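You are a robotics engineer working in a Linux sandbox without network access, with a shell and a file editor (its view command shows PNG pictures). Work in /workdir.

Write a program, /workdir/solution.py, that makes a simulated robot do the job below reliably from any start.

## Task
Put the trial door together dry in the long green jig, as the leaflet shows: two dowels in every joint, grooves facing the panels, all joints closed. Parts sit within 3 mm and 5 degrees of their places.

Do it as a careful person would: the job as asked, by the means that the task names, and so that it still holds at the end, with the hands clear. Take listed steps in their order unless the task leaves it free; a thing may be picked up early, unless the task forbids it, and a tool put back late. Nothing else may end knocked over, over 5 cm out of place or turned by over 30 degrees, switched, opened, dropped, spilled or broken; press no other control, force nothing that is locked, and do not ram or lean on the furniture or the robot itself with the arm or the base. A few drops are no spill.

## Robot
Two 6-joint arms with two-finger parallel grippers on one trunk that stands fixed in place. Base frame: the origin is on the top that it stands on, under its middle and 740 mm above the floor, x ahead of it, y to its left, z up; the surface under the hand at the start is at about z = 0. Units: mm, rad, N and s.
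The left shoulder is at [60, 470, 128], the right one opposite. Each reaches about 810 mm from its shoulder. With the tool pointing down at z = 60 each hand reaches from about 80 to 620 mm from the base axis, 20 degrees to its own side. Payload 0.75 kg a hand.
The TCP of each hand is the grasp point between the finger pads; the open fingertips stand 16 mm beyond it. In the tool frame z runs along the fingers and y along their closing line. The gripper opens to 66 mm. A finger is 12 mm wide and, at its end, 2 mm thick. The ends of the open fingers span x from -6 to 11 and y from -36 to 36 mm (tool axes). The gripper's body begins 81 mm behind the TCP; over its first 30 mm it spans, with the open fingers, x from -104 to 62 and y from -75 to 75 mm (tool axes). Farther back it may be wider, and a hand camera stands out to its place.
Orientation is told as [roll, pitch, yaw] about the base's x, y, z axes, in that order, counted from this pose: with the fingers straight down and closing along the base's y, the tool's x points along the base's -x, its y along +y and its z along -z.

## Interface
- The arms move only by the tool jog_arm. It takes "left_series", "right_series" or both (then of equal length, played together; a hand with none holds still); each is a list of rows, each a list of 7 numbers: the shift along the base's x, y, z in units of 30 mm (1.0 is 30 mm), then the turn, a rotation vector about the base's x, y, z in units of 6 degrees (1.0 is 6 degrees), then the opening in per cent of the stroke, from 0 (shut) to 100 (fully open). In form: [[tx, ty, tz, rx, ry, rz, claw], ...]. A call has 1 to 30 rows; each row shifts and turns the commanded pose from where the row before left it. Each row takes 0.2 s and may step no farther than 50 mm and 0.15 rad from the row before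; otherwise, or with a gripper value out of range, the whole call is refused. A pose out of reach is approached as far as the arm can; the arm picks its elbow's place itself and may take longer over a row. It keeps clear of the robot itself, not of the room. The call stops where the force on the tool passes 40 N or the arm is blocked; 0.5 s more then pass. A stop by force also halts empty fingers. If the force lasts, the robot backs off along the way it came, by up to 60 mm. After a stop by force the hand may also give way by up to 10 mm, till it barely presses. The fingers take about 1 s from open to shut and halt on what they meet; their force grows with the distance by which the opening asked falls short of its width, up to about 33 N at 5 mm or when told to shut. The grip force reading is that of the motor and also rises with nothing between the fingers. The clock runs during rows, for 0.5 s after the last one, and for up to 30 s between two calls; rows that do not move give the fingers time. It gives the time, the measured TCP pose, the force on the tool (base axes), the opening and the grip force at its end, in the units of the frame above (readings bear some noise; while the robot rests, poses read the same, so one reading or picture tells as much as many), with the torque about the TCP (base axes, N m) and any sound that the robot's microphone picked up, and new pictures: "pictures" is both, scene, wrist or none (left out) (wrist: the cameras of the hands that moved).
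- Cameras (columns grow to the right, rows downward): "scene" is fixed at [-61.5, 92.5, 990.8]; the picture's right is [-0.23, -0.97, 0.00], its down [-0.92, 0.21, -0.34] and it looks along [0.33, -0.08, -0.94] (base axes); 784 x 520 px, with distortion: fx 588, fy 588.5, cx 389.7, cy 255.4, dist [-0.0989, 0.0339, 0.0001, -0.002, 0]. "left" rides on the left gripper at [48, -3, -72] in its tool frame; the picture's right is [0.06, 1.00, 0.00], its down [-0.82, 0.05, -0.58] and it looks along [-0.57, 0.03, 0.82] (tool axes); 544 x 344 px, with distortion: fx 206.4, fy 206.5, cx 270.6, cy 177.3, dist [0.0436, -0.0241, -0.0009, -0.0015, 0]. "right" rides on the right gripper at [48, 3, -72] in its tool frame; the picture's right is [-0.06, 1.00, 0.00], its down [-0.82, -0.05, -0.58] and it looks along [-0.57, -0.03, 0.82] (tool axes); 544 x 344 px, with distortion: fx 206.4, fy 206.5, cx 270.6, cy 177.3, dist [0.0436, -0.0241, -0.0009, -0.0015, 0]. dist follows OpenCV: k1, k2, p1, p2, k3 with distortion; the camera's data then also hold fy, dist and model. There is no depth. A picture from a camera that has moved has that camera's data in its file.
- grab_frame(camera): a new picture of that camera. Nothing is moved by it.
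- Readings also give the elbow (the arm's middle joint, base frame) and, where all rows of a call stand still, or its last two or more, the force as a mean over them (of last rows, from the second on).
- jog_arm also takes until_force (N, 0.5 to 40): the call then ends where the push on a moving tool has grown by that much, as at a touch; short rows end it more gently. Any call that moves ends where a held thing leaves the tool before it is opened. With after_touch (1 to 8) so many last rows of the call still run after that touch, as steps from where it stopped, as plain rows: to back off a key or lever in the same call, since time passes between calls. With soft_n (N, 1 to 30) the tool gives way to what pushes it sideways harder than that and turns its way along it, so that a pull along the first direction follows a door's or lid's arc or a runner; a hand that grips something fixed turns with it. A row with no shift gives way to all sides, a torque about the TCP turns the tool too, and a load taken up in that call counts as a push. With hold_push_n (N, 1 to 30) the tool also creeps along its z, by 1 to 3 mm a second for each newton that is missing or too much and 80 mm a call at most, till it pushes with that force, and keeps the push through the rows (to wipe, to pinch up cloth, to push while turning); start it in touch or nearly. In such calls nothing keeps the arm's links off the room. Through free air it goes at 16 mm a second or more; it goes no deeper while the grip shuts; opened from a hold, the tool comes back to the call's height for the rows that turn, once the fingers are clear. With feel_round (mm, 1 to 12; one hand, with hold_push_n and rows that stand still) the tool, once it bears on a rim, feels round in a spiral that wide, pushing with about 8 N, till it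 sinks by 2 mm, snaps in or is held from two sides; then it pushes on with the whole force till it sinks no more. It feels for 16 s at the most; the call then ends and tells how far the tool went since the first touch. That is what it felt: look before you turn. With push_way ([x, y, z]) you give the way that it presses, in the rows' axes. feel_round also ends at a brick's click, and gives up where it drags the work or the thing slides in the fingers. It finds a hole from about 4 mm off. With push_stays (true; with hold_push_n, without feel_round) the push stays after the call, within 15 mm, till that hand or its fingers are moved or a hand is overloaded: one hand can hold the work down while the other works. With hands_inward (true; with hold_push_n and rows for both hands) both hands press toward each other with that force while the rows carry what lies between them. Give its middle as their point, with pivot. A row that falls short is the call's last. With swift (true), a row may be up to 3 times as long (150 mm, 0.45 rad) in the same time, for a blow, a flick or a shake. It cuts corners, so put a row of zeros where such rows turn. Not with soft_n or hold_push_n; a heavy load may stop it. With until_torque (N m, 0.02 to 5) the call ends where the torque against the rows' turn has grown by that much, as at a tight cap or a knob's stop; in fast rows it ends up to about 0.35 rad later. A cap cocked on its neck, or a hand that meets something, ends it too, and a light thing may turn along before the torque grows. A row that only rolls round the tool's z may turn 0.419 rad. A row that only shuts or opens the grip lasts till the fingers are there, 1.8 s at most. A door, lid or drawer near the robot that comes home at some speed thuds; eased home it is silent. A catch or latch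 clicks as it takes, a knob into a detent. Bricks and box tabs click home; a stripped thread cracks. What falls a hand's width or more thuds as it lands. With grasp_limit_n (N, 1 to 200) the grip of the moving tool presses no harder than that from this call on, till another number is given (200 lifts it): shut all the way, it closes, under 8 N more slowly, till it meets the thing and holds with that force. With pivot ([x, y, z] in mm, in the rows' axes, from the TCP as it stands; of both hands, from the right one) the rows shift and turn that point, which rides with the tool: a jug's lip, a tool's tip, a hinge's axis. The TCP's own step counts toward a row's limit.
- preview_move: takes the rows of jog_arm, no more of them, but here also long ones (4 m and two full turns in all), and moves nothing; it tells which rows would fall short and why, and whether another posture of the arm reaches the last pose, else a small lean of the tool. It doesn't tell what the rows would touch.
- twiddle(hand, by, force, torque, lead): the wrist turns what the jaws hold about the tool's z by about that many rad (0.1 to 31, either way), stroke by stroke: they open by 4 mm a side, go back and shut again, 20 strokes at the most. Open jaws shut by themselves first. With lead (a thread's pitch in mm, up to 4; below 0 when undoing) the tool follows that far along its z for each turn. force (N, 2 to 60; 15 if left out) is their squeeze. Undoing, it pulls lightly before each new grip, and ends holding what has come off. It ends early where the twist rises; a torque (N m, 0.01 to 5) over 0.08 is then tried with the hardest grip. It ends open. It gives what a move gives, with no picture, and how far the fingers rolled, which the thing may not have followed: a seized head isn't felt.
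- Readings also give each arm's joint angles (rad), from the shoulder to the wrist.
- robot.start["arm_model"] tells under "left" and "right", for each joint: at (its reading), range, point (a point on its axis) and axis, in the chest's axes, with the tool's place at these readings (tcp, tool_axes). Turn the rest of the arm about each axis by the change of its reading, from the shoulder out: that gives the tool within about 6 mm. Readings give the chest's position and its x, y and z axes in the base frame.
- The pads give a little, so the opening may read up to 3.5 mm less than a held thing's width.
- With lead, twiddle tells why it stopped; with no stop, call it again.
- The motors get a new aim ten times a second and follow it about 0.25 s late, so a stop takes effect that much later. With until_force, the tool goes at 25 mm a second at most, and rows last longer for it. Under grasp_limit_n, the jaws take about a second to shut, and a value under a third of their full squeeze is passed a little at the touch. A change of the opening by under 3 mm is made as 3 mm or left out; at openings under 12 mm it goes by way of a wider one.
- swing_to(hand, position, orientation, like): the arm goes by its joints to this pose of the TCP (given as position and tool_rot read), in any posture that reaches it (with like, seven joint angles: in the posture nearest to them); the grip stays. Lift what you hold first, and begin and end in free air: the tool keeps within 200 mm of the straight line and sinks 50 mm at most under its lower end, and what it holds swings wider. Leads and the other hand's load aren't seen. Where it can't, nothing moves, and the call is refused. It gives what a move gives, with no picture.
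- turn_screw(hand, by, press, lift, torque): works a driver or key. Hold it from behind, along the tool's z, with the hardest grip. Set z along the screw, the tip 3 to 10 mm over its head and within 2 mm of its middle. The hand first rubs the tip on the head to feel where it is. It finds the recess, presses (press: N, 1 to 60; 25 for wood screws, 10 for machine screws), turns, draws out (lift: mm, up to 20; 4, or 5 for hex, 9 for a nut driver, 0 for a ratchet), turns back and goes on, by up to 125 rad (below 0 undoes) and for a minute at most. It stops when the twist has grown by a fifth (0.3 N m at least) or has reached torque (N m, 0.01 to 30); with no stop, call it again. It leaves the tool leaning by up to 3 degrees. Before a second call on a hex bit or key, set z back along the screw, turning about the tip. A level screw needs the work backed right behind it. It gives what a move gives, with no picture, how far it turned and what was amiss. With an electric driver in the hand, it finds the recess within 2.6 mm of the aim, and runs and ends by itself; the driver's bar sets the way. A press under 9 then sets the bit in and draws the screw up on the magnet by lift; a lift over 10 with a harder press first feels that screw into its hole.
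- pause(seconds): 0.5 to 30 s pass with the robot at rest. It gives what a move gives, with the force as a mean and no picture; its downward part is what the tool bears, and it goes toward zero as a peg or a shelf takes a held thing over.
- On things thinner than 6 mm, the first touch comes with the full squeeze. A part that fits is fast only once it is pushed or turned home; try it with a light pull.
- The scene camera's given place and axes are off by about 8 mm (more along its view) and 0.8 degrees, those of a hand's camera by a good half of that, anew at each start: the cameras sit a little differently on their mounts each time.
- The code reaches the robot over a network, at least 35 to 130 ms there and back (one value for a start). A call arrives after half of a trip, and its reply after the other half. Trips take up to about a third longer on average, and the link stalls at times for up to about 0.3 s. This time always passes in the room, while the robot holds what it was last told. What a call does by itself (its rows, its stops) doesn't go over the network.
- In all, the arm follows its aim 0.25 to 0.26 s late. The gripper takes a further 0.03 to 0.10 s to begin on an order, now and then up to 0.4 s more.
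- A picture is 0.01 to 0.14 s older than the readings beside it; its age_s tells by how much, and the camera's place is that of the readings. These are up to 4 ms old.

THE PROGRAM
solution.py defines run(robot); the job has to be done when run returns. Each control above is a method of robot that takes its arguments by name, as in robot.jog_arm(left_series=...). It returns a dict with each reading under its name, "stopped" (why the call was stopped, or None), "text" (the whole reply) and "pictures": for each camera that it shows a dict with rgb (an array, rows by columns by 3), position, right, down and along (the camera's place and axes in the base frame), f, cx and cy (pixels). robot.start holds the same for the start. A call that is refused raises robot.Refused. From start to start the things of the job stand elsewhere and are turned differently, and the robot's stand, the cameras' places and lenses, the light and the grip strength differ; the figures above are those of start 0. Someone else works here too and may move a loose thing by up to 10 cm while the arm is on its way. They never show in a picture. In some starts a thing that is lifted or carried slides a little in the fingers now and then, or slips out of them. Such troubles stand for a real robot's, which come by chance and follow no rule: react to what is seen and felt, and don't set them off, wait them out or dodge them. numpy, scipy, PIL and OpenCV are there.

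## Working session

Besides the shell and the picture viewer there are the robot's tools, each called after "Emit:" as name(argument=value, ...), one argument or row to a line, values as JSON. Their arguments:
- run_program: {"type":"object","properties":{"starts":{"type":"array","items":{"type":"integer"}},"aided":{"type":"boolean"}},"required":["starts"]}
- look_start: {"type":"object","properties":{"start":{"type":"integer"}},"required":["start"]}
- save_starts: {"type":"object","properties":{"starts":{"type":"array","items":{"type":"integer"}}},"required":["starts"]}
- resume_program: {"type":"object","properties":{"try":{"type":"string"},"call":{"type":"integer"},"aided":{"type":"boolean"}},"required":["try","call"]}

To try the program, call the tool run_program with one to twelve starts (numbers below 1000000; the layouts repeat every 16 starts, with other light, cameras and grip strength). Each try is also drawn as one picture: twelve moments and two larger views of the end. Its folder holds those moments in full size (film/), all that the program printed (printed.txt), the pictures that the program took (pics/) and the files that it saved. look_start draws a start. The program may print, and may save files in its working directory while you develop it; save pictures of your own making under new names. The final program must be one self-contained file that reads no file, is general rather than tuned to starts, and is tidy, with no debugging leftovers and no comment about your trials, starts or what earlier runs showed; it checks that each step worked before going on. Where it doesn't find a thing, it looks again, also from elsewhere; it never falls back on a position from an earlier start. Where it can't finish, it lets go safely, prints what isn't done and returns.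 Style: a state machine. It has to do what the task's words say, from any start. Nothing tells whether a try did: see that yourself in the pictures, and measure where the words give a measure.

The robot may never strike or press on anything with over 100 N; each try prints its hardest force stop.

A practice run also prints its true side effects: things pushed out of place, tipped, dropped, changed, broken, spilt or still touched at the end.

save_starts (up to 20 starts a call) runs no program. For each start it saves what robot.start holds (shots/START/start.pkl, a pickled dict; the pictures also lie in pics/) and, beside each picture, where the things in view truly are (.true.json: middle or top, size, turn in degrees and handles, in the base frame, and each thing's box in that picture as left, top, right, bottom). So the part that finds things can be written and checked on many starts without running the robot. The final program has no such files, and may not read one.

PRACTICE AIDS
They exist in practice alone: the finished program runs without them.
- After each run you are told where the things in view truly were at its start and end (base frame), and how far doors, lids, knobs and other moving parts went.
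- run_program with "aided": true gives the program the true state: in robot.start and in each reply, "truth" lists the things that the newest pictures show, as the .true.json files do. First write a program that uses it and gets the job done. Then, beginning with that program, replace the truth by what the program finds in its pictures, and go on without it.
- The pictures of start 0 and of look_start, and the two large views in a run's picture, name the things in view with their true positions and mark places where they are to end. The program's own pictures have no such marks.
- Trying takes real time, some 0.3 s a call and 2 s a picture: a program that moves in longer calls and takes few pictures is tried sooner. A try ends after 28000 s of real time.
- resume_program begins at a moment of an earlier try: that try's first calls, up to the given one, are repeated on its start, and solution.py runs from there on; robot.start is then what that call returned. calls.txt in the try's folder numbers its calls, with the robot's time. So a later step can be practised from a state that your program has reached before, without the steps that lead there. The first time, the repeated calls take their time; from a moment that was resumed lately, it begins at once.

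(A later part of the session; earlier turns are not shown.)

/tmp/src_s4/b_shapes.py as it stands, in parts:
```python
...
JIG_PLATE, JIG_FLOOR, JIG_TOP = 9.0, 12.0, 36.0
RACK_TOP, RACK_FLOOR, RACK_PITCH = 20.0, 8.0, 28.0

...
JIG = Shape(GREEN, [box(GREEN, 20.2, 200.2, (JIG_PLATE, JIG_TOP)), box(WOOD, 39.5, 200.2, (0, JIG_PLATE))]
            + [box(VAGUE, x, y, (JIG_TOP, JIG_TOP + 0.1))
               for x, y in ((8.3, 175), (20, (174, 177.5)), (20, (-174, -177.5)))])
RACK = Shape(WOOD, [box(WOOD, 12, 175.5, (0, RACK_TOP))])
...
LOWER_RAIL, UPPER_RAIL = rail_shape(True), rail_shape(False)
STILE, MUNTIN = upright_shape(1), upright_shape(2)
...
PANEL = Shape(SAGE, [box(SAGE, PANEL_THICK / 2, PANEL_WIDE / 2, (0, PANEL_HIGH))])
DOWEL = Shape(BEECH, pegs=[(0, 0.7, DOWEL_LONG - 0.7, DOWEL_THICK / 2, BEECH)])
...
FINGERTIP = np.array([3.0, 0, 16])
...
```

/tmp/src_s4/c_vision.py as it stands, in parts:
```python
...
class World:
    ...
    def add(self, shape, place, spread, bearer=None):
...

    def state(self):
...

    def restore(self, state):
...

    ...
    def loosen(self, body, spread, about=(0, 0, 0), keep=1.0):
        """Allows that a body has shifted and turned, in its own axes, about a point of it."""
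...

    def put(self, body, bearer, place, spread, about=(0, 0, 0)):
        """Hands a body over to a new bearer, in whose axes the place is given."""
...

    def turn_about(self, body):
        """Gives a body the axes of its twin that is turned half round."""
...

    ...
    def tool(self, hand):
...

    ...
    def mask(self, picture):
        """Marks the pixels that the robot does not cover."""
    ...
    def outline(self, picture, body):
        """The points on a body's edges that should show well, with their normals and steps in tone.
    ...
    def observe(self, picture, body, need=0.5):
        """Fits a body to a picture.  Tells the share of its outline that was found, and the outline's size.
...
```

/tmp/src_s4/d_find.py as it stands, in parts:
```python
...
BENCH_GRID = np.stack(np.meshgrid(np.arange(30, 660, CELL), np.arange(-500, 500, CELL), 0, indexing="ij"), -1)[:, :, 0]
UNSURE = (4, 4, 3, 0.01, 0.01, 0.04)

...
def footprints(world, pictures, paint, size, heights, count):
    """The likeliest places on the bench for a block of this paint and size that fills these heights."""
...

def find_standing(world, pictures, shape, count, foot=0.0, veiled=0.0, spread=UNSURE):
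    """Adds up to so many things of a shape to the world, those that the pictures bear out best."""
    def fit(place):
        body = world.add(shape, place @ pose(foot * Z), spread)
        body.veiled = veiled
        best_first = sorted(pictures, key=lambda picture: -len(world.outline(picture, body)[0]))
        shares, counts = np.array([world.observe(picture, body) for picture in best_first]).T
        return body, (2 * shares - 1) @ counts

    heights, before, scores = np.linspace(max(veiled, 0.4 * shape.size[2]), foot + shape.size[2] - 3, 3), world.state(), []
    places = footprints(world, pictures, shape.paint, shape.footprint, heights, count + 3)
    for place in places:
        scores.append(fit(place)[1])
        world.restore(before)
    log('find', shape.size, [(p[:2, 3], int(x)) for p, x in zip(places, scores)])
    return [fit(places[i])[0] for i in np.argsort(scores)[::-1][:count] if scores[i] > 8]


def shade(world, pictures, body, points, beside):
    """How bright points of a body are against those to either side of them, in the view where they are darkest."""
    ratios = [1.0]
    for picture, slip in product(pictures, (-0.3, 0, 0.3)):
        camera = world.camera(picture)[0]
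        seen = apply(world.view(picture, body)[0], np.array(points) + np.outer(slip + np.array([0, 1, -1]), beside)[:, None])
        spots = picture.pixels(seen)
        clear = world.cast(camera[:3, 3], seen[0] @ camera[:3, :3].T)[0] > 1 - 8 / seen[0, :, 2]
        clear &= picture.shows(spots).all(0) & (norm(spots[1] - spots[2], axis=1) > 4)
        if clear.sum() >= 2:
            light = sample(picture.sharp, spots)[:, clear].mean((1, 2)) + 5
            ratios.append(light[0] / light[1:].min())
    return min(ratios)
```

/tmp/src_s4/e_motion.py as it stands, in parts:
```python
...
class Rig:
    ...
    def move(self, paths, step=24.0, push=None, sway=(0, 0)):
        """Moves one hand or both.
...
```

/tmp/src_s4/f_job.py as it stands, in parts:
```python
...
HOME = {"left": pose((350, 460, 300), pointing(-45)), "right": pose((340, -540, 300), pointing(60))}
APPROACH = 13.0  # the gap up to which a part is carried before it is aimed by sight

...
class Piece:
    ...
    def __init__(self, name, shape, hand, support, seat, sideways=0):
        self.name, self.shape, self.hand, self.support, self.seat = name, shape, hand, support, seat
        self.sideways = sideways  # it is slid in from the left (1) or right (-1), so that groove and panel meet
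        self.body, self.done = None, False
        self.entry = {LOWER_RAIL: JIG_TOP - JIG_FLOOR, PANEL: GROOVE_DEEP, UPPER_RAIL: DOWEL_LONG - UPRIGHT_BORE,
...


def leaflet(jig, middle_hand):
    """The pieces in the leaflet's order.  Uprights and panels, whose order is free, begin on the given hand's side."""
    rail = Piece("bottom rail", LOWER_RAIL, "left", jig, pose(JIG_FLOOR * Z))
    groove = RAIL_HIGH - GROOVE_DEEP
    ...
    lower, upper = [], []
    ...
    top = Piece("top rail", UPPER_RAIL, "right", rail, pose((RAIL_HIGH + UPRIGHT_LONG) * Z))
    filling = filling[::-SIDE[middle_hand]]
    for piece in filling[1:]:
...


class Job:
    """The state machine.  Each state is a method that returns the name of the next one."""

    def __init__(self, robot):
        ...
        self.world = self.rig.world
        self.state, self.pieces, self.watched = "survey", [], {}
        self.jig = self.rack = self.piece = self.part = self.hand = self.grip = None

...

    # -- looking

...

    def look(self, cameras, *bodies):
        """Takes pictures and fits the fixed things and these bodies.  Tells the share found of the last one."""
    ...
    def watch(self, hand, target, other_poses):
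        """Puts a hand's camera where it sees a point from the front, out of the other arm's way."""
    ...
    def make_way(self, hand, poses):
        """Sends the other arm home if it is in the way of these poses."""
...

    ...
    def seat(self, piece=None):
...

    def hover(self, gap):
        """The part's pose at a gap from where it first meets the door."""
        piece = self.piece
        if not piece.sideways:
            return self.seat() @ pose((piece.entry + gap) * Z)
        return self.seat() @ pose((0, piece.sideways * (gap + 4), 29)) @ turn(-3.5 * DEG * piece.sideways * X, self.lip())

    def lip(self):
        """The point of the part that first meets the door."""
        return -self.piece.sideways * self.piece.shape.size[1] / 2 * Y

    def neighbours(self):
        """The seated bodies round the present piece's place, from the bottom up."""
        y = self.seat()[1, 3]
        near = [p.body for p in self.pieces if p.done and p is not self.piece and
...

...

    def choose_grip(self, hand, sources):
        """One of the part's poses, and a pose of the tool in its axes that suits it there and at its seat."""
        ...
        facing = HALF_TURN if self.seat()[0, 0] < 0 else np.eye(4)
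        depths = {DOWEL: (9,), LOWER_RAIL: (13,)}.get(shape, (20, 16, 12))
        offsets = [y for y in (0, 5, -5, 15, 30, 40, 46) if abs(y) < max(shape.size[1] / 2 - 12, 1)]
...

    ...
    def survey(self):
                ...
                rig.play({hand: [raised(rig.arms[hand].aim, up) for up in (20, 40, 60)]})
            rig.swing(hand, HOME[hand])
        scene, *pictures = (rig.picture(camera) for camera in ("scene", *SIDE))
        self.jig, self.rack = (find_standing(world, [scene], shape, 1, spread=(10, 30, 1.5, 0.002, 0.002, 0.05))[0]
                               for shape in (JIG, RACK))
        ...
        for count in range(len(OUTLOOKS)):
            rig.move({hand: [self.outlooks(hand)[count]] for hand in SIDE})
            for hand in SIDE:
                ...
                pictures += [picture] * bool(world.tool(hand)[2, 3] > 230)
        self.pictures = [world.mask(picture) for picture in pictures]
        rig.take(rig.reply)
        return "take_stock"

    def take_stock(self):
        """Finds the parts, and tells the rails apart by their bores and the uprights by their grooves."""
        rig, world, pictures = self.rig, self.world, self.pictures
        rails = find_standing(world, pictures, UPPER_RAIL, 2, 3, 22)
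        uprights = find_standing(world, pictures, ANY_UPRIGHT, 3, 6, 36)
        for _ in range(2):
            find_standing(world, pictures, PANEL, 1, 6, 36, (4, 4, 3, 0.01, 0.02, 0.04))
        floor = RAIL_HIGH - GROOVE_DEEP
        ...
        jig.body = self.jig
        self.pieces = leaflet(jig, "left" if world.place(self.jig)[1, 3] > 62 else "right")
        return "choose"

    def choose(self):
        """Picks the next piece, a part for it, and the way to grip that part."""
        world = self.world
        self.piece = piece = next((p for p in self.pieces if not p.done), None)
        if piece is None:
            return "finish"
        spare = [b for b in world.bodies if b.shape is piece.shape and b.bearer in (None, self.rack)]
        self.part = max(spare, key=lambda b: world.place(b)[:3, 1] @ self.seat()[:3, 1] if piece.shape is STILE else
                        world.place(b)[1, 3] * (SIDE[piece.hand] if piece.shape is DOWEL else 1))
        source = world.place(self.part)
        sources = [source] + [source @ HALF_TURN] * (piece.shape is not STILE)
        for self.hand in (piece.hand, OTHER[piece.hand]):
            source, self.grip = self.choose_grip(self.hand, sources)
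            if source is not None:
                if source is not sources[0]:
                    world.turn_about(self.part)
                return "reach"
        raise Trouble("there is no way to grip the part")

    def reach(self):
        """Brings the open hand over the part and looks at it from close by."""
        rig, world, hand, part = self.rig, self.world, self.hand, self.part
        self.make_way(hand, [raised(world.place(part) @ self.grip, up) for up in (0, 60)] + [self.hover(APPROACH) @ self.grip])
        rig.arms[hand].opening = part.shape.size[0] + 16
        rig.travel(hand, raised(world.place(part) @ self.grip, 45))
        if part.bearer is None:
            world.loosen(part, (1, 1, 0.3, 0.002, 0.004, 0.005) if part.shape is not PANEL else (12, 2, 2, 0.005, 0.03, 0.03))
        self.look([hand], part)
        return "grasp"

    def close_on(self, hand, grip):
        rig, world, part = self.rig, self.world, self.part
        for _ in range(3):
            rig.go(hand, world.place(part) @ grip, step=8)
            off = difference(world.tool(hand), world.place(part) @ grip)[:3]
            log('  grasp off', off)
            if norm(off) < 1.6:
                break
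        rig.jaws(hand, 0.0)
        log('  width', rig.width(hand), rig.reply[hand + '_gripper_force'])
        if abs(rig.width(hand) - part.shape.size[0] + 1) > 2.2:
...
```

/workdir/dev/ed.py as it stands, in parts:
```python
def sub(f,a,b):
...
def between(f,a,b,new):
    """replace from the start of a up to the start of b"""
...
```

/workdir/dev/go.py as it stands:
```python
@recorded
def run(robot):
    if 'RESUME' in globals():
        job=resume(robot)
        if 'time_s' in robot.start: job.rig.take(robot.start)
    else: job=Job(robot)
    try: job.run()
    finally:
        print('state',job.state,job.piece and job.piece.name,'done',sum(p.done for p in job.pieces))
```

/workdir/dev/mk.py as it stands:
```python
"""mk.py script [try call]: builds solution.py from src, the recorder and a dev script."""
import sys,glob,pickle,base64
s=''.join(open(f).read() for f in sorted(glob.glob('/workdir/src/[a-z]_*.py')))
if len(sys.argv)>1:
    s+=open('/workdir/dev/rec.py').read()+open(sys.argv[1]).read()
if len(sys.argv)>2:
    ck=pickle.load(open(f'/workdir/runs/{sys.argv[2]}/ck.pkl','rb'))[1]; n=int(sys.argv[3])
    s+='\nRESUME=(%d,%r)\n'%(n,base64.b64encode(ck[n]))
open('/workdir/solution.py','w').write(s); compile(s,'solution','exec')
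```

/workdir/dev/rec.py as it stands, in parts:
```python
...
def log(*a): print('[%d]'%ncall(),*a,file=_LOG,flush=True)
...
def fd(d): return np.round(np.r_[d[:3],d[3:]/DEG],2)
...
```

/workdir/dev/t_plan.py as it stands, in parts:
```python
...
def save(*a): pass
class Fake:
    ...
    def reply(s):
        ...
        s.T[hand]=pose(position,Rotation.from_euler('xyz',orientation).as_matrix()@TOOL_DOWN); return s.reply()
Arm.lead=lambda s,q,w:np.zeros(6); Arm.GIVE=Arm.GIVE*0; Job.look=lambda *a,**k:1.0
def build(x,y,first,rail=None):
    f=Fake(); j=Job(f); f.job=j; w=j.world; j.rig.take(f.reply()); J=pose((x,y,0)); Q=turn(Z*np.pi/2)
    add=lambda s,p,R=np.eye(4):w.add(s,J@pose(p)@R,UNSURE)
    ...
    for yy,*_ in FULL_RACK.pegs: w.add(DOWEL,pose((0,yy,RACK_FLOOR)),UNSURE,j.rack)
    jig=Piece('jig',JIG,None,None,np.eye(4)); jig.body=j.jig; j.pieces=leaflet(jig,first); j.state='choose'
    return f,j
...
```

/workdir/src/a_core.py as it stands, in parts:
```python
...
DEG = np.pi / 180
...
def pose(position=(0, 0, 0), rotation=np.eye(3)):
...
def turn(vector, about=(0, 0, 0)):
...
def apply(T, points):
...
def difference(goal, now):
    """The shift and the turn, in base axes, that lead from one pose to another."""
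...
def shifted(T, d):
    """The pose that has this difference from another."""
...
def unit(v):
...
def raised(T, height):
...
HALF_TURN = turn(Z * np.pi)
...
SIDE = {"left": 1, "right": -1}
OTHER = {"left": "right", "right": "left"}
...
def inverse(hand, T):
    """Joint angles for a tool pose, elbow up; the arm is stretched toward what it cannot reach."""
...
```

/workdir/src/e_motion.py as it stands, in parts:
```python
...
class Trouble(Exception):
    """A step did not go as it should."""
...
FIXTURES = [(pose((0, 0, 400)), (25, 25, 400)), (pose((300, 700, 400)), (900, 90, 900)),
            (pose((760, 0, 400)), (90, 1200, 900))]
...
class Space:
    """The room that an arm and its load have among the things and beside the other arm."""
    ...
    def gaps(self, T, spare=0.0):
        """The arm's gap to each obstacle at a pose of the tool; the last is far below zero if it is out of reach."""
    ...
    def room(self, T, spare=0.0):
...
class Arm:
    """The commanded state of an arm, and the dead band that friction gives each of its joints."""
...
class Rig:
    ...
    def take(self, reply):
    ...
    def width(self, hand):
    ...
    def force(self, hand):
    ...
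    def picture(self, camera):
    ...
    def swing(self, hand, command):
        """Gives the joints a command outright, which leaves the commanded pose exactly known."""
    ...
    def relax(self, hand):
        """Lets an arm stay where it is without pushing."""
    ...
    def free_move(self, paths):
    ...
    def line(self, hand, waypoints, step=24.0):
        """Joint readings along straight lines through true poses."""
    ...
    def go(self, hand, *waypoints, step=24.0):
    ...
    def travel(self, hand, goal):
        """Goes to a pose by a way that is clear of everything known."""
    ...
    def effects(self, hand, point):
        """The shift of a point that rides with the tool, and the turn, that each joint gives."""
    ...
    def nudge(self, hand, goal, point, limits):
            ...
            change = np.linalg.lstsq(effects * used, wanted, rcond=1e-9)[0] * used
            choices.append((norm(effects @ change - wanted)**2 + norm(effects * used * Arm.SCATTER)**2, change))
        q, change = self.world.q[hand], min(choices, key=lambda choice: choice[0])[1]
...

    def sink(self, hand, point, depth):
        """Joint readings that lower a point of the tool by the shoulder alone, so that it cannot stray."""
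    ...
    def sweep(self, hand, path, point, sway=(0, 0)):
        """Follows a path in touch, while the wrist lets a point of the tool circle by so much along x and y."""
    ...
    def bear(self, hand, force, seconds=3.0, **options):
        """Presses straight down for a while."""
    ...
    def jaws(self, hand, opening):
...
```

```bash
cd /workdir && cat > /tmp/e.py <<'EOF'
exec(open('/workdir/dev/ed.py').read())
sub('e_motion.py','''            choices.append((norm(effects @ change - wanted)**2 + norm(effects * used * Arm.SCATTER)**2, change))''',
'''            left = np.abs(effects @ change - wanted)
            choices.append((norm(np.maximum(left, 8 * left - 4))**2 + norm(effects * used * Arm.SCATTER)**2, change))''')
between('d_find.py','def find_standing','def shade','''def find_standing(world, pictures, shape, count=1, spread=UNSURE):
    """Adds up to so many things of a shape to the world, those that the pictures bear out best."""
    high = shape.size[2]
    foot, veiled = (0, 0) if shape in (JIG, RACK) else (HOLDER_FLOOR, min(HOLDER_TOP, 0.53 * high))

    def fit(place):
        body = world.add(shape, place @ pose(foot * Z), spread)
        body.veiled = veiled
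        best_first = sorted(pictures, key=lambda picture: -len(world.outline(picture, body)[0]))
        return body, support(world, best_first, body)

    places = footprints(world, pictures, shape.paint, shape.footprint,
                        np.linspace(max(veiled, 0.4 * high), foot + high - 3, 3), count + 3)
    before, scores = world.state(), []
    for place in places:
        scores.append(fit(place)[1])
        world.restore(before)
    log('find', shape.size, [(p[:2, 3], int(x)) for p, x in zip(places, scores)])
    return [fit(places[i])[0] for i in np.argsort(scores)[::-1][:count] if scores[i] > 8]


def support(world, pictures, body, need=0.5):
    """By how many points the found part of a body's outline outweighs the rest."""
    shares, counts = np.array([world.observe(picture, body, need) for picture in pictures]).T
    return (2 * shares - 1) @ counts


''')
sub('d_find.py','UNSURE = (4, 4, 3, 0.01, 0.01, 0.04)','UNSURE = (4, 4, 3, 0.01, 0.015, 0.04)')
sub('b_shapes.py','''RACK_TOP, RACK_FLOOR''','''HOLDER_FLOOR, HOLDER_TOP = 5.0, 36.0
RACK_TOP, RACK_FLOOR''')
f='f_job.py'
sub(f,"self.body, self.done = None, False","self.body, self.grip, self.setbacks = None, None, 0")
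sub(f,'''def leaflet(jig, middle_hand):
    """The pieces in the leaflet's order.  Uprights and panels, whose order is free, begin on the given hand's side."""''',
'''def leaflet(jig, first_side):
    """The pieces in the leaflet's order.

    Uprights and panels, whose order is free, begin on the given side.  The uprights come up once
    more before the top rail, to be checked for leaning.
    """''')
between(f,"    filling = filling[::-SIDE[middle_hand]]","class Job",'''    filling = filling[::-SIDE[first_side]]
    for piece in filling[1:]:
        piece.sideways = -SIDE[first_side]
    return [rail, *lower, *filling, *upper, *filling[::2], top]


''')
between(f,"        self.state, self.pieces, self.watched","    # -- looking",'''        self.state, self.watched = "survey", {}
        self.todo, self.done = [], []
        self.jig = self.rack = self.piece = self.part = self.hand = None

    def run(self):
        while self.state:
            if self.state != 'take_stock': save(self, '%s %s t=%.0f' % (self.state, self.piece and self.piece.name, self.rig.reply['time_s']))
            try:
                self.state = getattr(self, self.state)()
            except Trouble as trouble:
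                log('TROUBLE', self.state, trouble)
                self.failed, self.trouble, self.state = self.state, trouble, "recover"

''')
between(f,"    def hover(self","    def lip(",'''    def hover(self, gap):
        """The part's pose at a gap from where it first meets the door."""
        side = self.piece.sideways
        if not side:
            return self.seat() @ pose((self.piece.entry + gap) * Z)
        return self.seat() @ pose((0, side * (gap + 4), SLIDE_HEIGHT + 2)) @ turn(-3.5 * DEG * side * X, self.lip())

    def poised(self):
        """The pose from which the shoulder alone lowers the part to where it enters the door."""
        way = self.rig.effects(self.hand, self.in_tool())[:, 1]
        gap = np.clip(self.height() - self.piece.entry, 4, 5.5)
        return shifted(self.seat() @ pose(self.piece.entry * Z), way / way[2] * gap)

''')
between(f,"    def neighbours(","    def choose_grip(",'''    def in_tool(self, point=(0, 0, 0)):
        return apply(self.part.place.value, point)

    def pinch(self):
        """The point of the part that lies between the fingers."""
        return apply(inv(self.world.place(self.part)) @ self.world.tool(self.hand), FINGERTIP - 4 * Z) * (0, 1, 1)

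    def neighbours(self):
        """The seated bodies round the present piece's place, from the bottom up."""
        piece = self.piece
        return [p.body for p in dict.fromkeys(self.done) if p is not piece and (p.shape, piece.shape) != (DOWEL, DOWEL)
                and abs((inv(self.seat()) @ self.seat(p))[1, 3]) < (p.shape.size[1] + piece.shape.size[1]) / 2 + 20]

    def miss(self, goal, point=(0, 0, 0)):
        """By how much a point of the part, and its axes, are off a pose, in the jig's axes."""
        off = difference(self.world.place(self.part) @ pose(point), goal @ pose(point))
        return (off.reshape(2, 3) @ self.world.place(self.jig)[:3, :3]).ravel()

    def height(self):
        return self.miss(self.seat())[2]

    def pinched(self):
        return abs(self.rig.width(self.hand) - self.piece.shape.size[0] + 1) < 2.2

    def tool_for(self, place):
        return place @ inv(self.part.place.value)

    def look_at_door(self, slack=1.0):
        """Fits the part and its neighbours, which may have been pushed a little, from both hands."""
        for body in self.neighbours():
            self.world.loosen(body, np.multiply(slack, (0.02, 0.05, 0.02, 1e-4, 0.001, 1e-4)), 5 * Z)
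        return self.look([OTHER[self.hand], self.hand], *self.neighbours(), self.part)

    def look_at_load(self, slack=1.0, alone=False):
        """Fits the held part, which may have slid in the fingers."""
        if not self.pinched():
            raise Trouble("the part has left the hand")
        self.world.loosen(self.part, np.multiply(slack, (0.02, 0.1, 0.1, 0.003, 0.001, 0.0005)), self.pinch())
        return self.look([self.hand], self.part) if alone else self.look_at_door(slack)

    def nudge(self, goal, point, limits):
        """Moves the part unseen till it should be within limits of a pose."""
        for _ in range(4):
            if (np.abs(self.miss(goal(), point)) < limits).all():
                return
            self.rig.nudge(self.hand, self.tool_for(goal()), self.in_tool(point), limits)
            log('   nudge', fd(self.miss(goal(), point)))

    def settle(self, goal, point, leeway):
        """Moves the part till it is seen near a pose, which is reckoned anew after each look."""
        _, long, high = self.piece.shape.size
        limits = np.r_[leeway, 1.5, min(3 / long, 2.5 / high, 0.025), min(2.5 / high, 0.025), min(1.6 / long, 0.025)]
        for attempt in range(6):
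            self.nudge(goal, point, limits)
            self.look_at_load()
            log('  align', fd(self.miss(goal(), point)))
            if (np.abs(self.miss(goal(), point)) < limits * (1.1 + 0.15 * attempt)).all():
                return
        raise Trouble("the part cannot be brought into line")

    def close_on(self, place):
        """Grips the part, taking it to be at this place."""
        rig, world, hand, goal = self.rig, self.world, self.hand, place @ self.piece.grip
        rig.go(hand, goal, step=8)
        for _ in range(3):
            log('  grasp off', difference(world.tool(hand), goal)[:3])
            if norm(difference(world.tool(hand), goal)[:3]) < 1.3:
                break
            rig.nudge(hand, goal, FINGERTIP, (0.8, 0.8, 1, 0.02, 0.02, 0.02))
        rig.jaws(hand, 0.0)
        log('  width', rig.width(hand), rig.reply[hand + '_gripper_force'])
        if not self.pinched():
            raise Trouble("the fingers did not close on the part")
        held, pinch = inv(world.tool(hand)) @ world.place(self.part), self.pinch()
        held = turn(np.cross(held[:3, 0], Y * np.sign(held[1, 0])), apply(held, pinch)) @ held
        held[1, 3] -= apply(held, pinch)[1]
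        world.put(self.part, hand, held, (0.3, 0.4, 0.4, 0.01, 0.01, 0.008), pinch)

''')
sub(f,"depths = {DOWEL: (9,),","depths = {DOWEL: (11,),")
sub(f,"            rig.swing(hand, HOME[hand])","            rig.swing(hand, inverse(hand, HOME[hand]))")
sub(f,"shape, 1, spread=(10","shape, spread=(10")
sub(f,"            rig.move({hand: [self.outlooks(hand)[count]] for hand in SIDE})","            rig.free_move({hand: rig.line(hand, [self.outlooks(hand)[count]]) for hand in SIDE})")
sub(f,'''        self.pictures = [world.mask(picture) for picture in pictures]
''','''        self.pictures = [world.mask(picture) for picture in pictures]
        # The row of dowels also fits one place along.
        places, scores = [self.rack.place.value @ pose(k * RACK_PITCH * Y) for k in range(-2, 3)], []
        for self.rack.place.value in places:
            scores.append(support(world, self.pictures, self.rack, need=np.inf))
        self.rack.place.value = places[int(np.argmax(scores))]
        log('rack', np.round(scores))
''')
sub(f,"UPPER_RAIL, 2, 3, 22)","UPPER_RAIL, 2)")
sub(f,"ANY_UPRIGHT, 3, 6, 36)","ANY_UPRIGHT, 3)")
sub(f,"PANEL, 1, 6, 36, (4, 4, 3, 0.01, 0.02, 0.04))","PANEL)")
sub(f,"self.pieces = leaflet","self.todo = leaflet")
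sub(f,'''APPROACH = 13.0 ''','''SLIDE_HEIGHT = 27.0  # above its seat, at which a part is slid onto its neighbour
APPROACH = 13.0 ''')
between(f,"    def choose(self)",None,'''    def choose(self):
        """Picks the next piece, a part for it, and the way to grip that part."""
        world = self.world
        if not self.todo:
            return "finish"
        self.piece = piece = self.todo[0]
        self.part, self.hand = piece.body, piece.hand
        if piece.body:
            return "revisit"
        spare = [b for b in world.bodies if b.shape is piece.shape and b.bearer in (None, self.rack)]
        if not spare:
            return "search"
        self.part = max(spare, key=lambda b: world.place(b)[:3, 1] @ self.seat()[:3, 1] if piece.shape is STILE else
                        world.place(b)[1, 3] * (SIDE[piece.hand] if piece.shape is DOWEL else 1))
        source = world.place(self.part)
        sources = [source] + [source @ HALF_TURN] * (piece.shape is not STILE)
        for hand in (piece.hand, OTHER[piece.hand]):
            source, piece.grip = self.choose_grip(hand, sources)
            if source is not None:
                if source is not sources[0]:
                    world.turn_about(self.part)
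                self.hand = piece.hand = hand
                return "reach"
        raise Trouble("there is no way to grip the part")

    def reach(self):
        """Brings the open hand over the part and looks at it from close by."""
        rig, world, hand, part, grip = self.rig, self.world, self.hand, self.part, self.piece.grip
        self.make_way(hand, [raised(world.place(part) @ grip, up) for up in (0, 60)] + [self.hover(APPROACH) @ grip])
        rig.arms[hand].opening = part.shape.size[0] + 16
        rig.travel(hand, raised(world.place(part) @ grip, 45))
        if part.bearer is None:
            world.loosen(part, (12, 2, 2, 0.005, 0.03, 0.03) if part.shape is PANEL else (1, 1, 0.3, 0.002, 0.004, 0.005))
        if self.look([hand], part) < 0.5:
            raise Trouble("the part is not where it was")
        return "grasp"

    def grasp(self):
        """Grips the part and lifts it straight out of its holder, and clear of the leaflet."""
        rig, hand = self.rig, self.hand
        self.close_on(self.world.place(self.part))
        start, space = self.world.tool(hand), Space(rig, hand)
        for up in range(55, 200, 15):
            if space.gaps(raised(start, up))[:len(FIXTURES)].min() > 10 or space.room(raised(start, up + 15)) < -100:
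                break
        rig.go(hand, raised(start, 36), step=6)
        rig.go(hand, raised(start, up))
        self.look_at_load(4, alone=True)
        log('  held', up, fd(difference(self.piece.grip @ self.part.place.value, np.eye(4))))
        return "carry"

    def carry(self):
        """Takes the part to the door, and the other hand to where it can watch."""
        poses = [self.tool_for(self.hover(APPROACH)), self.tool_for(self.seat())]
        self.make_way(self.hand, poses)
        self.rig.travel(self.hand, poses[0])
        self.rig.relax(self.hand)
        self.watch(OTHER[self.hand], apply(self.hover(0), self.lip()), poses)
        self.look_at_load(4)
        log('  held', fd(difference(self.piece.grip @ self.part.place.value, np.eye(4))))
        return "slide" if self.piece.sideways else "poise"

    def slide(self):
        """Slides the part's lower end onto its neighbour; as the hand goes on, the upper end follows."""
        rig, hand, lip = self.rig, self.hand, self.lip()
        self.settle(lambda: self.hover(5), lip, (0.9, 1.5))
        path = rig.line(hand, [self.tool_for(self.hover(-9))], step=0.35)
        rig.sweep(hand, path, self.in_tool(lip), (2.8, 0))
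        lifted, top = pose(SLIDE_HEIGHT * Z), lip + 150 * Z
        log('  slid', fd(self.miss(self.seat() @ lifted, lip)), rig.force(hand))
        self.look_at_load(8)
        log('  slid', fd(self.miss(self.seat() @ lifted, lip)))
        goal = self.seat() @ lifted @ turn(0.6 * self.miss(self.seat())[3] * X, top)
        rig.sweep(hand, rig.line(hand, [self.tool_for(goal @ pose(unit(lip)))], step=0.7), self.in_tool(top), (1, 0))
        self.look_at_load(8)
        log('  swung', fd(self.miss(self.seat() @ lifted, lip)), fd(self.miss(self.seat() @ lifted, top)), rig.force(hand))
        return "poise"

    def poise(self):
        self.settle(self.poised, 0 * Z, {LOWER_RAIL: (0.8, 1), PANEL: (0.5, 0.8)}.get(self.piece.shape, (0.45, 0.45)))
        return "lower"

    def lower(self):
        """Lowers the part onto the door, and rocks it there till it enters."""
        rig, hand, piece = self.rig, self.hand, self.piece
        for sway in (0, 1.3, 2.2):
            path = rig.sink(hand, self.in_tool(), self.height() - piece.entry + 7)
            rig.sweep(hand, path, self.in_tool(), (sway, sway))
            log('  lower', sway, fd(self.miss(self.seat())), rig.force(hand))
            if self.height() < piece.entry - 3.2 or (sway and piece.shape is DOWEL):
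                return "push"
        raise Trouble("the part does not enter")

    def push(self):
        """Pushes the part home as hard as the grip allows, and stands an upright straight."""
        rig, hand, shape = self.rig, self.hand, self.piece.shape
        rig.bear(hand, 6 if shape in (LOWER_RAIL, PANEL) else 13, 4)
        log('  pushed', fd(self.miss(self.seat())))
        if shape is DOWEL and self.height() > 1.5:
            rig.bear(hand, 13, feel_round=2)
            log('  felt', fd(self.miss(self.seat())))
        if shape in (STILE, MUNTIN):
            self.look_at_load(6)
            log('  seen', fd(self.miss(self.seat())))
            self.nudge(lambda: raised(self.seat(), self.height()), self.pinch(), (0.7, 2, 3, 0.05, 0.05, 0.05))
        return "release"

    def release(self):
        rig, world, hand, piece = self.rig, self.world, self.hand, self.piece
        height = max(self.height(), 0)
        rig.jaws(hand, piece.shape.size[0] + 14)
        along = 0.25 if piece.shape in (DOWEL, STILE, MUNTIN) else 0.8
        world.put(self.part, piece.support.body, raised(piece.seat, height), (0.2, along, 3, 0.004, 0.012, 0.002))
        piece.body = self.part
        rig.go(hand, raised(world.tool(hand), 34), step=10)
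        return "check"

    def revisit(self):
        """Brings both hands back to a piece that is already in the door."""
        rig, hand = self.rig, self.hand
        poses = [raised(self.seat() @ self.piece.grip, up) for up in (45, 0)]
        self.make_way(hand, poses)
        rig.arms[hand].opening = self.piece.shape.size[0] + 20
        rig.travel(hand, poses[0])
        self.watch(OTHER[hand], apply(self.seat(), self.piece.shape.size[2] * Z / 3), poses)
        self.world.loosen(self.part, (0.1, 0.1, 0.5, 0.002, 0.012, 0.002))
        return "check"

    def check(self):
        """Measures how the part sits."""
        piece = self.piece
        share = self.look_at_door(3)
        off = self.miss(self.seat(), piece.shape.size[2] * Z)
        log('  RESULT', piece.name, fd(off), round(share, 2))
        if share < 0.4:
            raise Trouble("the part is not seen in its place")
        if off[2] > (2.5 if piece.shape is PANEL else 1.3):
            raise Trouble("the part is not home")
        if piece.shape in (STILE, MUNTIN) and abs(off[0]) > 2:
            raise Trouble("the part leans")
        self.done.append(self.todo.pop(0))
        piece.setbacks = 0
        return "choose"

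    def regrip(self):
        """Closes the fingers where the seated part ought to stand."""
        self.close_on(raised(self.seat(), self.height()))
        return "push"

    def recover(self):
        """Backs out of a step that went wrong, and picks the state to go on from."""
        rig, world, hand, piece = self.rig, self.world, self.hand, self.piece
        if piece is None or piece.setbacks >= 5:
            return "give_up"
        piece.setbacks += 1
        if self.failed == "check":
            return "regrip"
        if self.part and self.part.bearer == hand and self.pinched():
            if self.failed in ("slide", "poise", "lower"):
                up = SLIDE_HEIGHT if piece.sideways else piece.entry + 6
                rig.go(hand, raised(world.tool(hand), up - self.height()), step=4)
                self.look_at_load(10)
                if not piece.sideways or (self.failed == "lower" and piece.setbacks % 3):
                    return "poise"
                rig.go(hand, self.tool_for(self.hover(APPROACH)), step=4)
            return "carry"
        rig.jaws(hand, piece.shape.size[0] + 16)
        if self.failed in ("grasp", "regrip"):
            rig.go(hand, raised(world.tool(hand), 45), step=10)
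        return "revisit" if piece.body and self.part.bearer != hand else "search"

    def search(self):
        """Looks for the part anew, from more and more places."""
        rig, world, pictures = self.rig, self.world, []
        if self.part in world.bodies:
            world.bodies.remove(self.part)
        self.part = self.piece.body = None
        for outlooks in ((0, 1), (2, 6)):
            for hand in SIDE:
                for T in [self.outlooks(hand)[k] for k in outlooks] + [HOME[hand]]:
                    if Space(rig, hand, opening=66.0).room(T) > 20:
                        rig.arms[hand].opening = 66.0
                        rig.travel(hand, T)
                        pictures.append(rig.picture(hand))
            pictures.append(rig.picture("scene"))
            found = find_standing(world, pictures, self.piece.shape)
            rig.take(rig.reply)
            if found:
                return "choose"
        raise Trouble("the part cannot be found")

    def give_up(self):
        print("Not done:", ", ".join(piece.name for piece in self.todo), "-", self.trouble)

    def finish(self):
        for hand in SIDE:
            self.rig.travel(hand, HOME[hand])


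def run(robot):
    Job(robot).run()
''')
EOF
python3 /tmp/e.py; grep -n 'sideways' src/f_job.py | head -30; dev/lr 019_start4 31 80 150 | grep -v nudge | head -50
```

```text
15:    def __init__(self, name, shape, hand, support, seat, sideways=0):
17:        self.sideways = sideways  # it is slid in from the left (1) or right (-1), so that groove and panel meet
42:        piece.sideways = -SIDE[middle_hand]
111:        if not piece.sideways:
113:        return self.seat() @ pose((0, piece.sideways * (gap + 4), 29)) @ turn(-3.5 * DEG * piece.sideways * X, self.lip())
117:        return -self.piece.sideways * self.piece.shape.size[1] / 2 * Y
328:        self.settle(lambda: self.hover(5), self.lip(), self.limits() * ((2, 3, 1, 1, 1, 1) if self.piece.sideways else 1))
329:        return "slide" if self.piece.sideways else "lower"
339:        self.bring(self.seat() @ lifted @ pose(-self.piece.sideways * Y) @ turn(0.6 * tilt * X, top), step=0.7, sway=(2, 0))
[31] look 0.76/153 0.85/226 0.62/146 0.80/225
[31] bores [0.99 0.59] ends [[0.33, 1.0], [0.46, 0.3], [0.57, 0.97]]
[31] jig [325.8 -2.5 -0.7] [-0.18 -0.07 0.11] [array([-1.31, 0. , -0.21, 3.74, -1.09, -3.52]), array([ 0.17, -0.19, 0.14, -1.24, -1.29, 3.5 ])]
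[31] [ 24. 351. 42.3] [-99.9 28. -0.1] [0.15 0.01 0.04]
[ 12. 346. 42.] [ 46.6 -247.7 5.7] [-0.22 -0.1 89.91]
[ 12. 346. 42.] [ -4.9 216. 5.7] [-0.25 -0.66 84.12]
[ 12. 42. 180.05] [ 96. 334.3 7.2] [ 0.16 -0.22 -0.26]
[ 12. 42. 180.05] [ 19.8 333.4 7.3] [ 0.08 0.04 179.68]
[ 12. 42. 180.05] [-55.4 334.8 7.2] [ -0.34 0.06 -179.92]
[ 5. 118. 188.] [ 30. -315.8 5.4] [-0.28 1.03 89.82]
[ 5. 118. 188.] [ 30.6 -384.1 7.7] [ 0.15 0.1 102.2 ]
[31] ## choose None t=52
[31] grip left 13 30 0 0.0 64
[31] grip left 13 40 0 3.4 67
[31] ## reach bottom rail t=52
[33] look left 0.92/288 0.71/106 0.83/487
[33] ## grasp bottom rail t=58
[34] grasp off [-0.36 -0.59 1.69]
[35] grasp off [-0.06 -0.1 1.05]
[36] width 11.5 25.4
[37] lifted [ 0.63 1.16 34.93 0.21 0.21 -0.22] [-0.3 0.6 -5.2]
[39] look left 0.98/266 0.77/139 0.86/424
[39] held [ 0.01 0.5 -2.32 0.06 -0.2 0.07]
[39] ## carry bottom rail t=66
[40] watch right 180 57 72 12
[43] look right 0.94/513 0.69/49 0.71/184
[44] look left 0.86/287 1.00/107 0.69/413
[44] held [ 0.27 1.08 -2.01 0.08 -0.32 0.11]
[44] ## align bottom rail t=82
[50] look right 0.97/368 0.63/46 0.71/24
[51] look left 0.90/281 0.99/107 0.67/351
[51] align [ 0.47 -0.89 -0.26 0.08 0.11 -0.13]
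[57] look right 0.96/368 0.76/45 0.85/34
[58] look left 0.90/289 1.00/105 0.68/348
[58] align [-0.11 1.37 -0.31 0.91 0.25 -0.11]
[64] look right 0.98/364 0.75/44 1.00/22
[65] look left 0.91/289 1.00/108 0.68/348
[65] align [ 0.14 0.69 -0.41 0.71 0.19 -0.13]
[65] ## lower bottom rail t=98
[66] lower 0.0 [ 0.75 -1.33 24.6 0.5 0.18 -0.09] [-0.9 2.7 1.1]
[67] lower 0.0 [-0.31 -1.34 20.96 0.69 0.61 0.08] [-1.6 3.9 -0.5]
[68] lower 0.0 [-0.08 1.71 15.25 1.71 0.67 0.02] [-3.1 6.4 -1. ]
[69] lower 0.0 [-0.06 -0.05 10.27 0.15 -0.07 0.08] [ 7.3 -11. -0.4]
[70] lower 0.0 [-0.33 -1.18 5.85 0.01 0.04 0.05] [ 1.4 -2.4 2.4]
[71] lower 0.0 [-0.14 -0.37 3.11 0.22 0.03 0.01] [ 0.8 -2.1 1.8]
[72] lower 0.0 [ 0.12 -0.61 -0.29 0.34 0.05 0.07] [-2.7 1.9 1.3]
[73] look right 0.96/361 0.72/43 0.00/0
[74] look left 0.91/264 1.00/89 0.67/343
[74] lowered [ 0.51 -0.69 -0.05 -0.08 -0.02 0.04]
[74] ## release bottom rail t=106Traceback (most recent call last):
  File "/tmp/e.py", line 34, in <module>
    sub('b_shapes.py','''RACK_TOP, RACK_FLOOR''','''HOLDER_FLOOR, HOLDER_TOP = 5.0, 36.0
    ~~~^^^^^^^^^^^^^^^^^^^^^^^^^^^^^^^^^^^^^^^^^^^^^^^^^^^^^^^^^^^^^^^^^^^^^^^^^^^^^^^^^
    RACK_TOP, RACK_FLOOR''')
    ^^^^^^^^^^^^^^^^^^^^^^^^
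  File "<string>", line 2, in sub
AssertionError: ('/workdir/src/b_shapes.py', 'RACK_TOP, RACK_FLOOR', 2)
```

```bash
cd /workdir && cp /tmp/src_s4/d_find.py src/ && python3 - <<'EOF'
s=open('/tmp/e.py').read()
i=s.index("sub('e_motion.py'"); j=s.index("between('d_find.py'")
s=s[:i]+s[j:]
s=s.replace("'''RACK_TOP, RACK_FLOOR''','''HOLDER_FLOOR, HOLDER_TOP = 5.0, 36.0\nRACK_TOP, RACK_FLOOR'''","'''RACK_TOP, RACK_FLOOR, RACK_PITCH''','''HOLDER_FLOOR, HOLDER_TOP = 5.0, 36.0\nRACK_TOP, RACK_FLOOR, RACK_PITCH'''")
s=s.replace("support(world","evidence(world")
open('/tmp/e.py','w').write(s)
t=open('/workdir/dev/t_plan.py').read()
t=t.replace("; Arm.GIVE=Arm.GIVE*0","").replace("j.pieces=","j.todo=")
t=t.replace("""        s.t+=.5
""","""        s.t+=.5
        if 'hold_push_n' in k: s.T[s.job.hand]=raised(s.T[s.job.hand],-s.job.height())
""")
open('/workdir/dev/t_plan.py','w').write(t)
g=open('/workdir/dev/go.py').read().replace("sum(p.done for p in job.pieces)","len(job.done)")
open('/workdir/dev/go.py','w').write(g)
EOF
python3 /tmp/e.py && cat dev/tp && (dev/tp 320 0 right & dev/tp 320 99 left; wait); python3 dev/t_survey.py 019_start4 | grep 'rack\|019'
```

```text
#!/bin/bash
python3 /workdir/dev/t_plan.py $1 $2 $3 2>&1 | grep -v "dowel under\|^ \|Trace" | cut -c1-150 | sed "1i == $*"
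== 320 99 left
AssertionError: [1.644, 5.439, -1.776, -0.154, 0.064, -7.221, 42.42424242424242]
== 320 0 right
AssertionError: [1.749, 5.363, -1.74, -0.156, -0.037, -7.381, 42.42424242424242]
rack [314. 484. 241.  83. -76.]
019_start4 11s RAC[-100    0] UPP[  46 -248] LOW[ -1 216] STI[ 96 334] STI[-55 335] MUN[ 20 333] PAN[  30 -316] PAN[  30 -385]
```

```bash
cd /workdir && sed -i 's/j.rig.take(f.reply()); J=/j.rig.take(f.reply()); [j.rig.relax(h) for h in SIDE]; J=/' dev/t_plan.py && (dev/tp 320 0 right & dev/tp 320 99 left; wait)
```

```text
== 320 99 left
bottom rail                  t=  38 cpu=  2 grip left 13 -5 0 4.4 84; watch right 180 57 72 12
left stile                   t= 320 cpu=  7 grip left 20 0 0 42.0 87; watch right 180 45 72 12
left panel                   t= 376 cpu=  8 grip right 20 0 51 21.5 52; watch left 180 22 60 12
muntin                       t= 443 cpu= 10 grip left 20 0 6 13.8 49; watch right 180 45 72 12
right panel                  t= 507 cpu= 12 grip right 20 0 15 50.1 48; watch left 180 45 72 12
right stile                  t= 587 cpu= 15 grip left 20 0 39 3.6 46; watch right 180 45 72 12
dowel in the left stile      t= 620 cpu= 16 grip left 11 0 0 5.2 80; watch right 180 45 72 12
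dowel in the left stile      t= 669 cpu= 17 grip left 11 0 0 5.2 83; watch right 180 45 82 12
dowel in the muntin          t= 716 cpu= 17 grip left 11 0 6 5.1 51; watch right 180 45 72 12
dowel in the muntin          t= 760 cpu= 18 grip left 11 0 0 5.2 50; watch right 180 45 72 12
dowel in the right stile     t= 797 cpu= 18 grip right 11 0 15 4.9 48; watch left 180 45 72 12
dowel in the right stile     t= 836 cpu= 19 grip right 11 0 12 5.0 51; watch left 180 45 72 12
left stile                   t= 849 cpu= 19 watch right 180 45 82 12
muntin                       t= 856 cpu= 19 watch right 180 45 72 34
right stile                  t= 877 cpu= 21 watch right 180 45 72 12
top rail                     t= 918 cpu= 22 grip right 20 15 42 12.8 44; watch left 180 57 60 34
== 320 0 right
bottom rail                  t=  39 cpu=  1 grip left 13 -5 0 4.4 52; watch right 180 57 72 12
right stile                  t= 337 cpu=  7 grip left 20 0 54 39.6 48; watch right 180 57 72 34
right panel                  t= 407 cpu=  8 grip right 20 0 12 30.9 49; watch left 180 45 72 12
muntin                       t= 471 cpu=  9 grip left 20 0 9 16.3 47; watch right 180 45 72 34
left panel                   t= 540 cpu= 13 grip right 12 0 45 6.2 45; watch left 180 45 72 12
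left stile                   t= 615 cpu= 14 grip left 20 0 0 11.7 60; watch right 180 45 82 12
dowel in the left stile      t= 671 cpu= 17 grip left 11 0 0 5.2 60; watch right 180 45 72 12
dowel in the left stile      t= 717 cpu= 18 grip left 11 0 0 5.2 65; watch right 180 45 72 12
dowel in the muntin          t= 760 cpu= 18 grip left 11 0 27 4.6 49; watch right 180 45 72 12
dowel in the muntin          t= 801 cpu= 19 grip left 11 0 24 4.6 52; watch right 180 45 72 12
dowel in the right stile     t= 840 cpu= 19 grip right 11 0 0 5.2 60; watch left 180 45 72 12
dowel in the right stile     t= 882 cpu= 20 grip right 11 0 0 5.2 65; watch left 180 45 72 12
right stile                  t= 901 cpu= 20 watch right 180 45 72 34
muntin                       t= 908 cpu= 20 watch right 180 45 72 34
left stile                   t= 917 cpu= 20 watch right 180 45 82 12
top rail                     t= 971 cpu= 22 grip right 20 0 27 12.9 48; watch left 180 45 72 34
```

```bash
cd /workdir && grep -h real runs/019*/log.txt; ls -l --time-style=full-iso runs/019*/log.txt | cut -c30-
python3 dev/mk.py dev/go.py
```

```text
[39] real 77.11749291419983
[1189] real 1990.428132534027
[697] real 1419.1519784927368
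[241] real 355.498330116272
[86] real 123.45953869819641
[530] real 1043.6046197414398
[1140] real 2274.1775851249695
[45] real 86.14619255065918
8 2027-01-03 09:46:58.500589605 +0000 runs/019_start0/log.txt
3 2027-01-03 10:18:51.780681072 +0000 runs/019_start1/log.txt
6 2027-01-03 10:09:20.712653771 +0000 runs/019_start2/log.txt
2 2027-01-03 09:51:35.336602840 +0000 runs/019_start3/log.txt
4 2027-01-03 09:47:33.852591295 +0000 runs/019_start4/log.txt
7 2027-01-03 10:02:54.092635289 +0000 runs/019_start5/log.txt
4 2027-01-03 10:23:24.216694096 +0000 runs/019_start6/log.txt
6 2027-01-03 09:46:56.384589504 +0000 runs/019_start7/log.txt
```

Emit:
run_program(
  starts=[2,6],
)

```text
start 2: the program ran to its end; ended at 192 s after 112 calls; force stops 0; side effects: none; picture: runs/026_start2/film.png
truly, at the start (base frame, mm): 
truly, at the end (base frame, mm): 
Not done: dowel under the left stile, dowel under the left stile, dowel under the muntin, dowel under the muntin, dowel under the right stile, dowel under the right stile, right stile, right panel, muntin, left panel, left stile, dowel in the left stile, dowel in the left stile, dowel in the muntin, dowel in the muntin, dowel in the right stile, dowel in the right stile, right stile, muntin, left stile, top rail - the fingers did not close on the part
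state None dowel under the left stile done 1

start 6: the program ran to its end; ended at 314 s after 148 calls; force stops 0; side effects: none; picture: runs/026_start6/film.png
truly, at the start (base frame, mm): 
truly, at the end (base frame, mm): 
Not done: dowel under the left stile, dowel under the left stile, dowel under the muntin, dowel under the muntin, dowel under the right stile, dowel under the right stile, right stile, right panel, muntin, left panel, left stile, dowel in the left stile, dowel in the left stile, dowel in the muntin, dowel in the muntin, dowel in the right stile, dowel in the right stile, right stile, muntin, left stile, top rail - the part is not home
state None dowel under the left stile done 1
```

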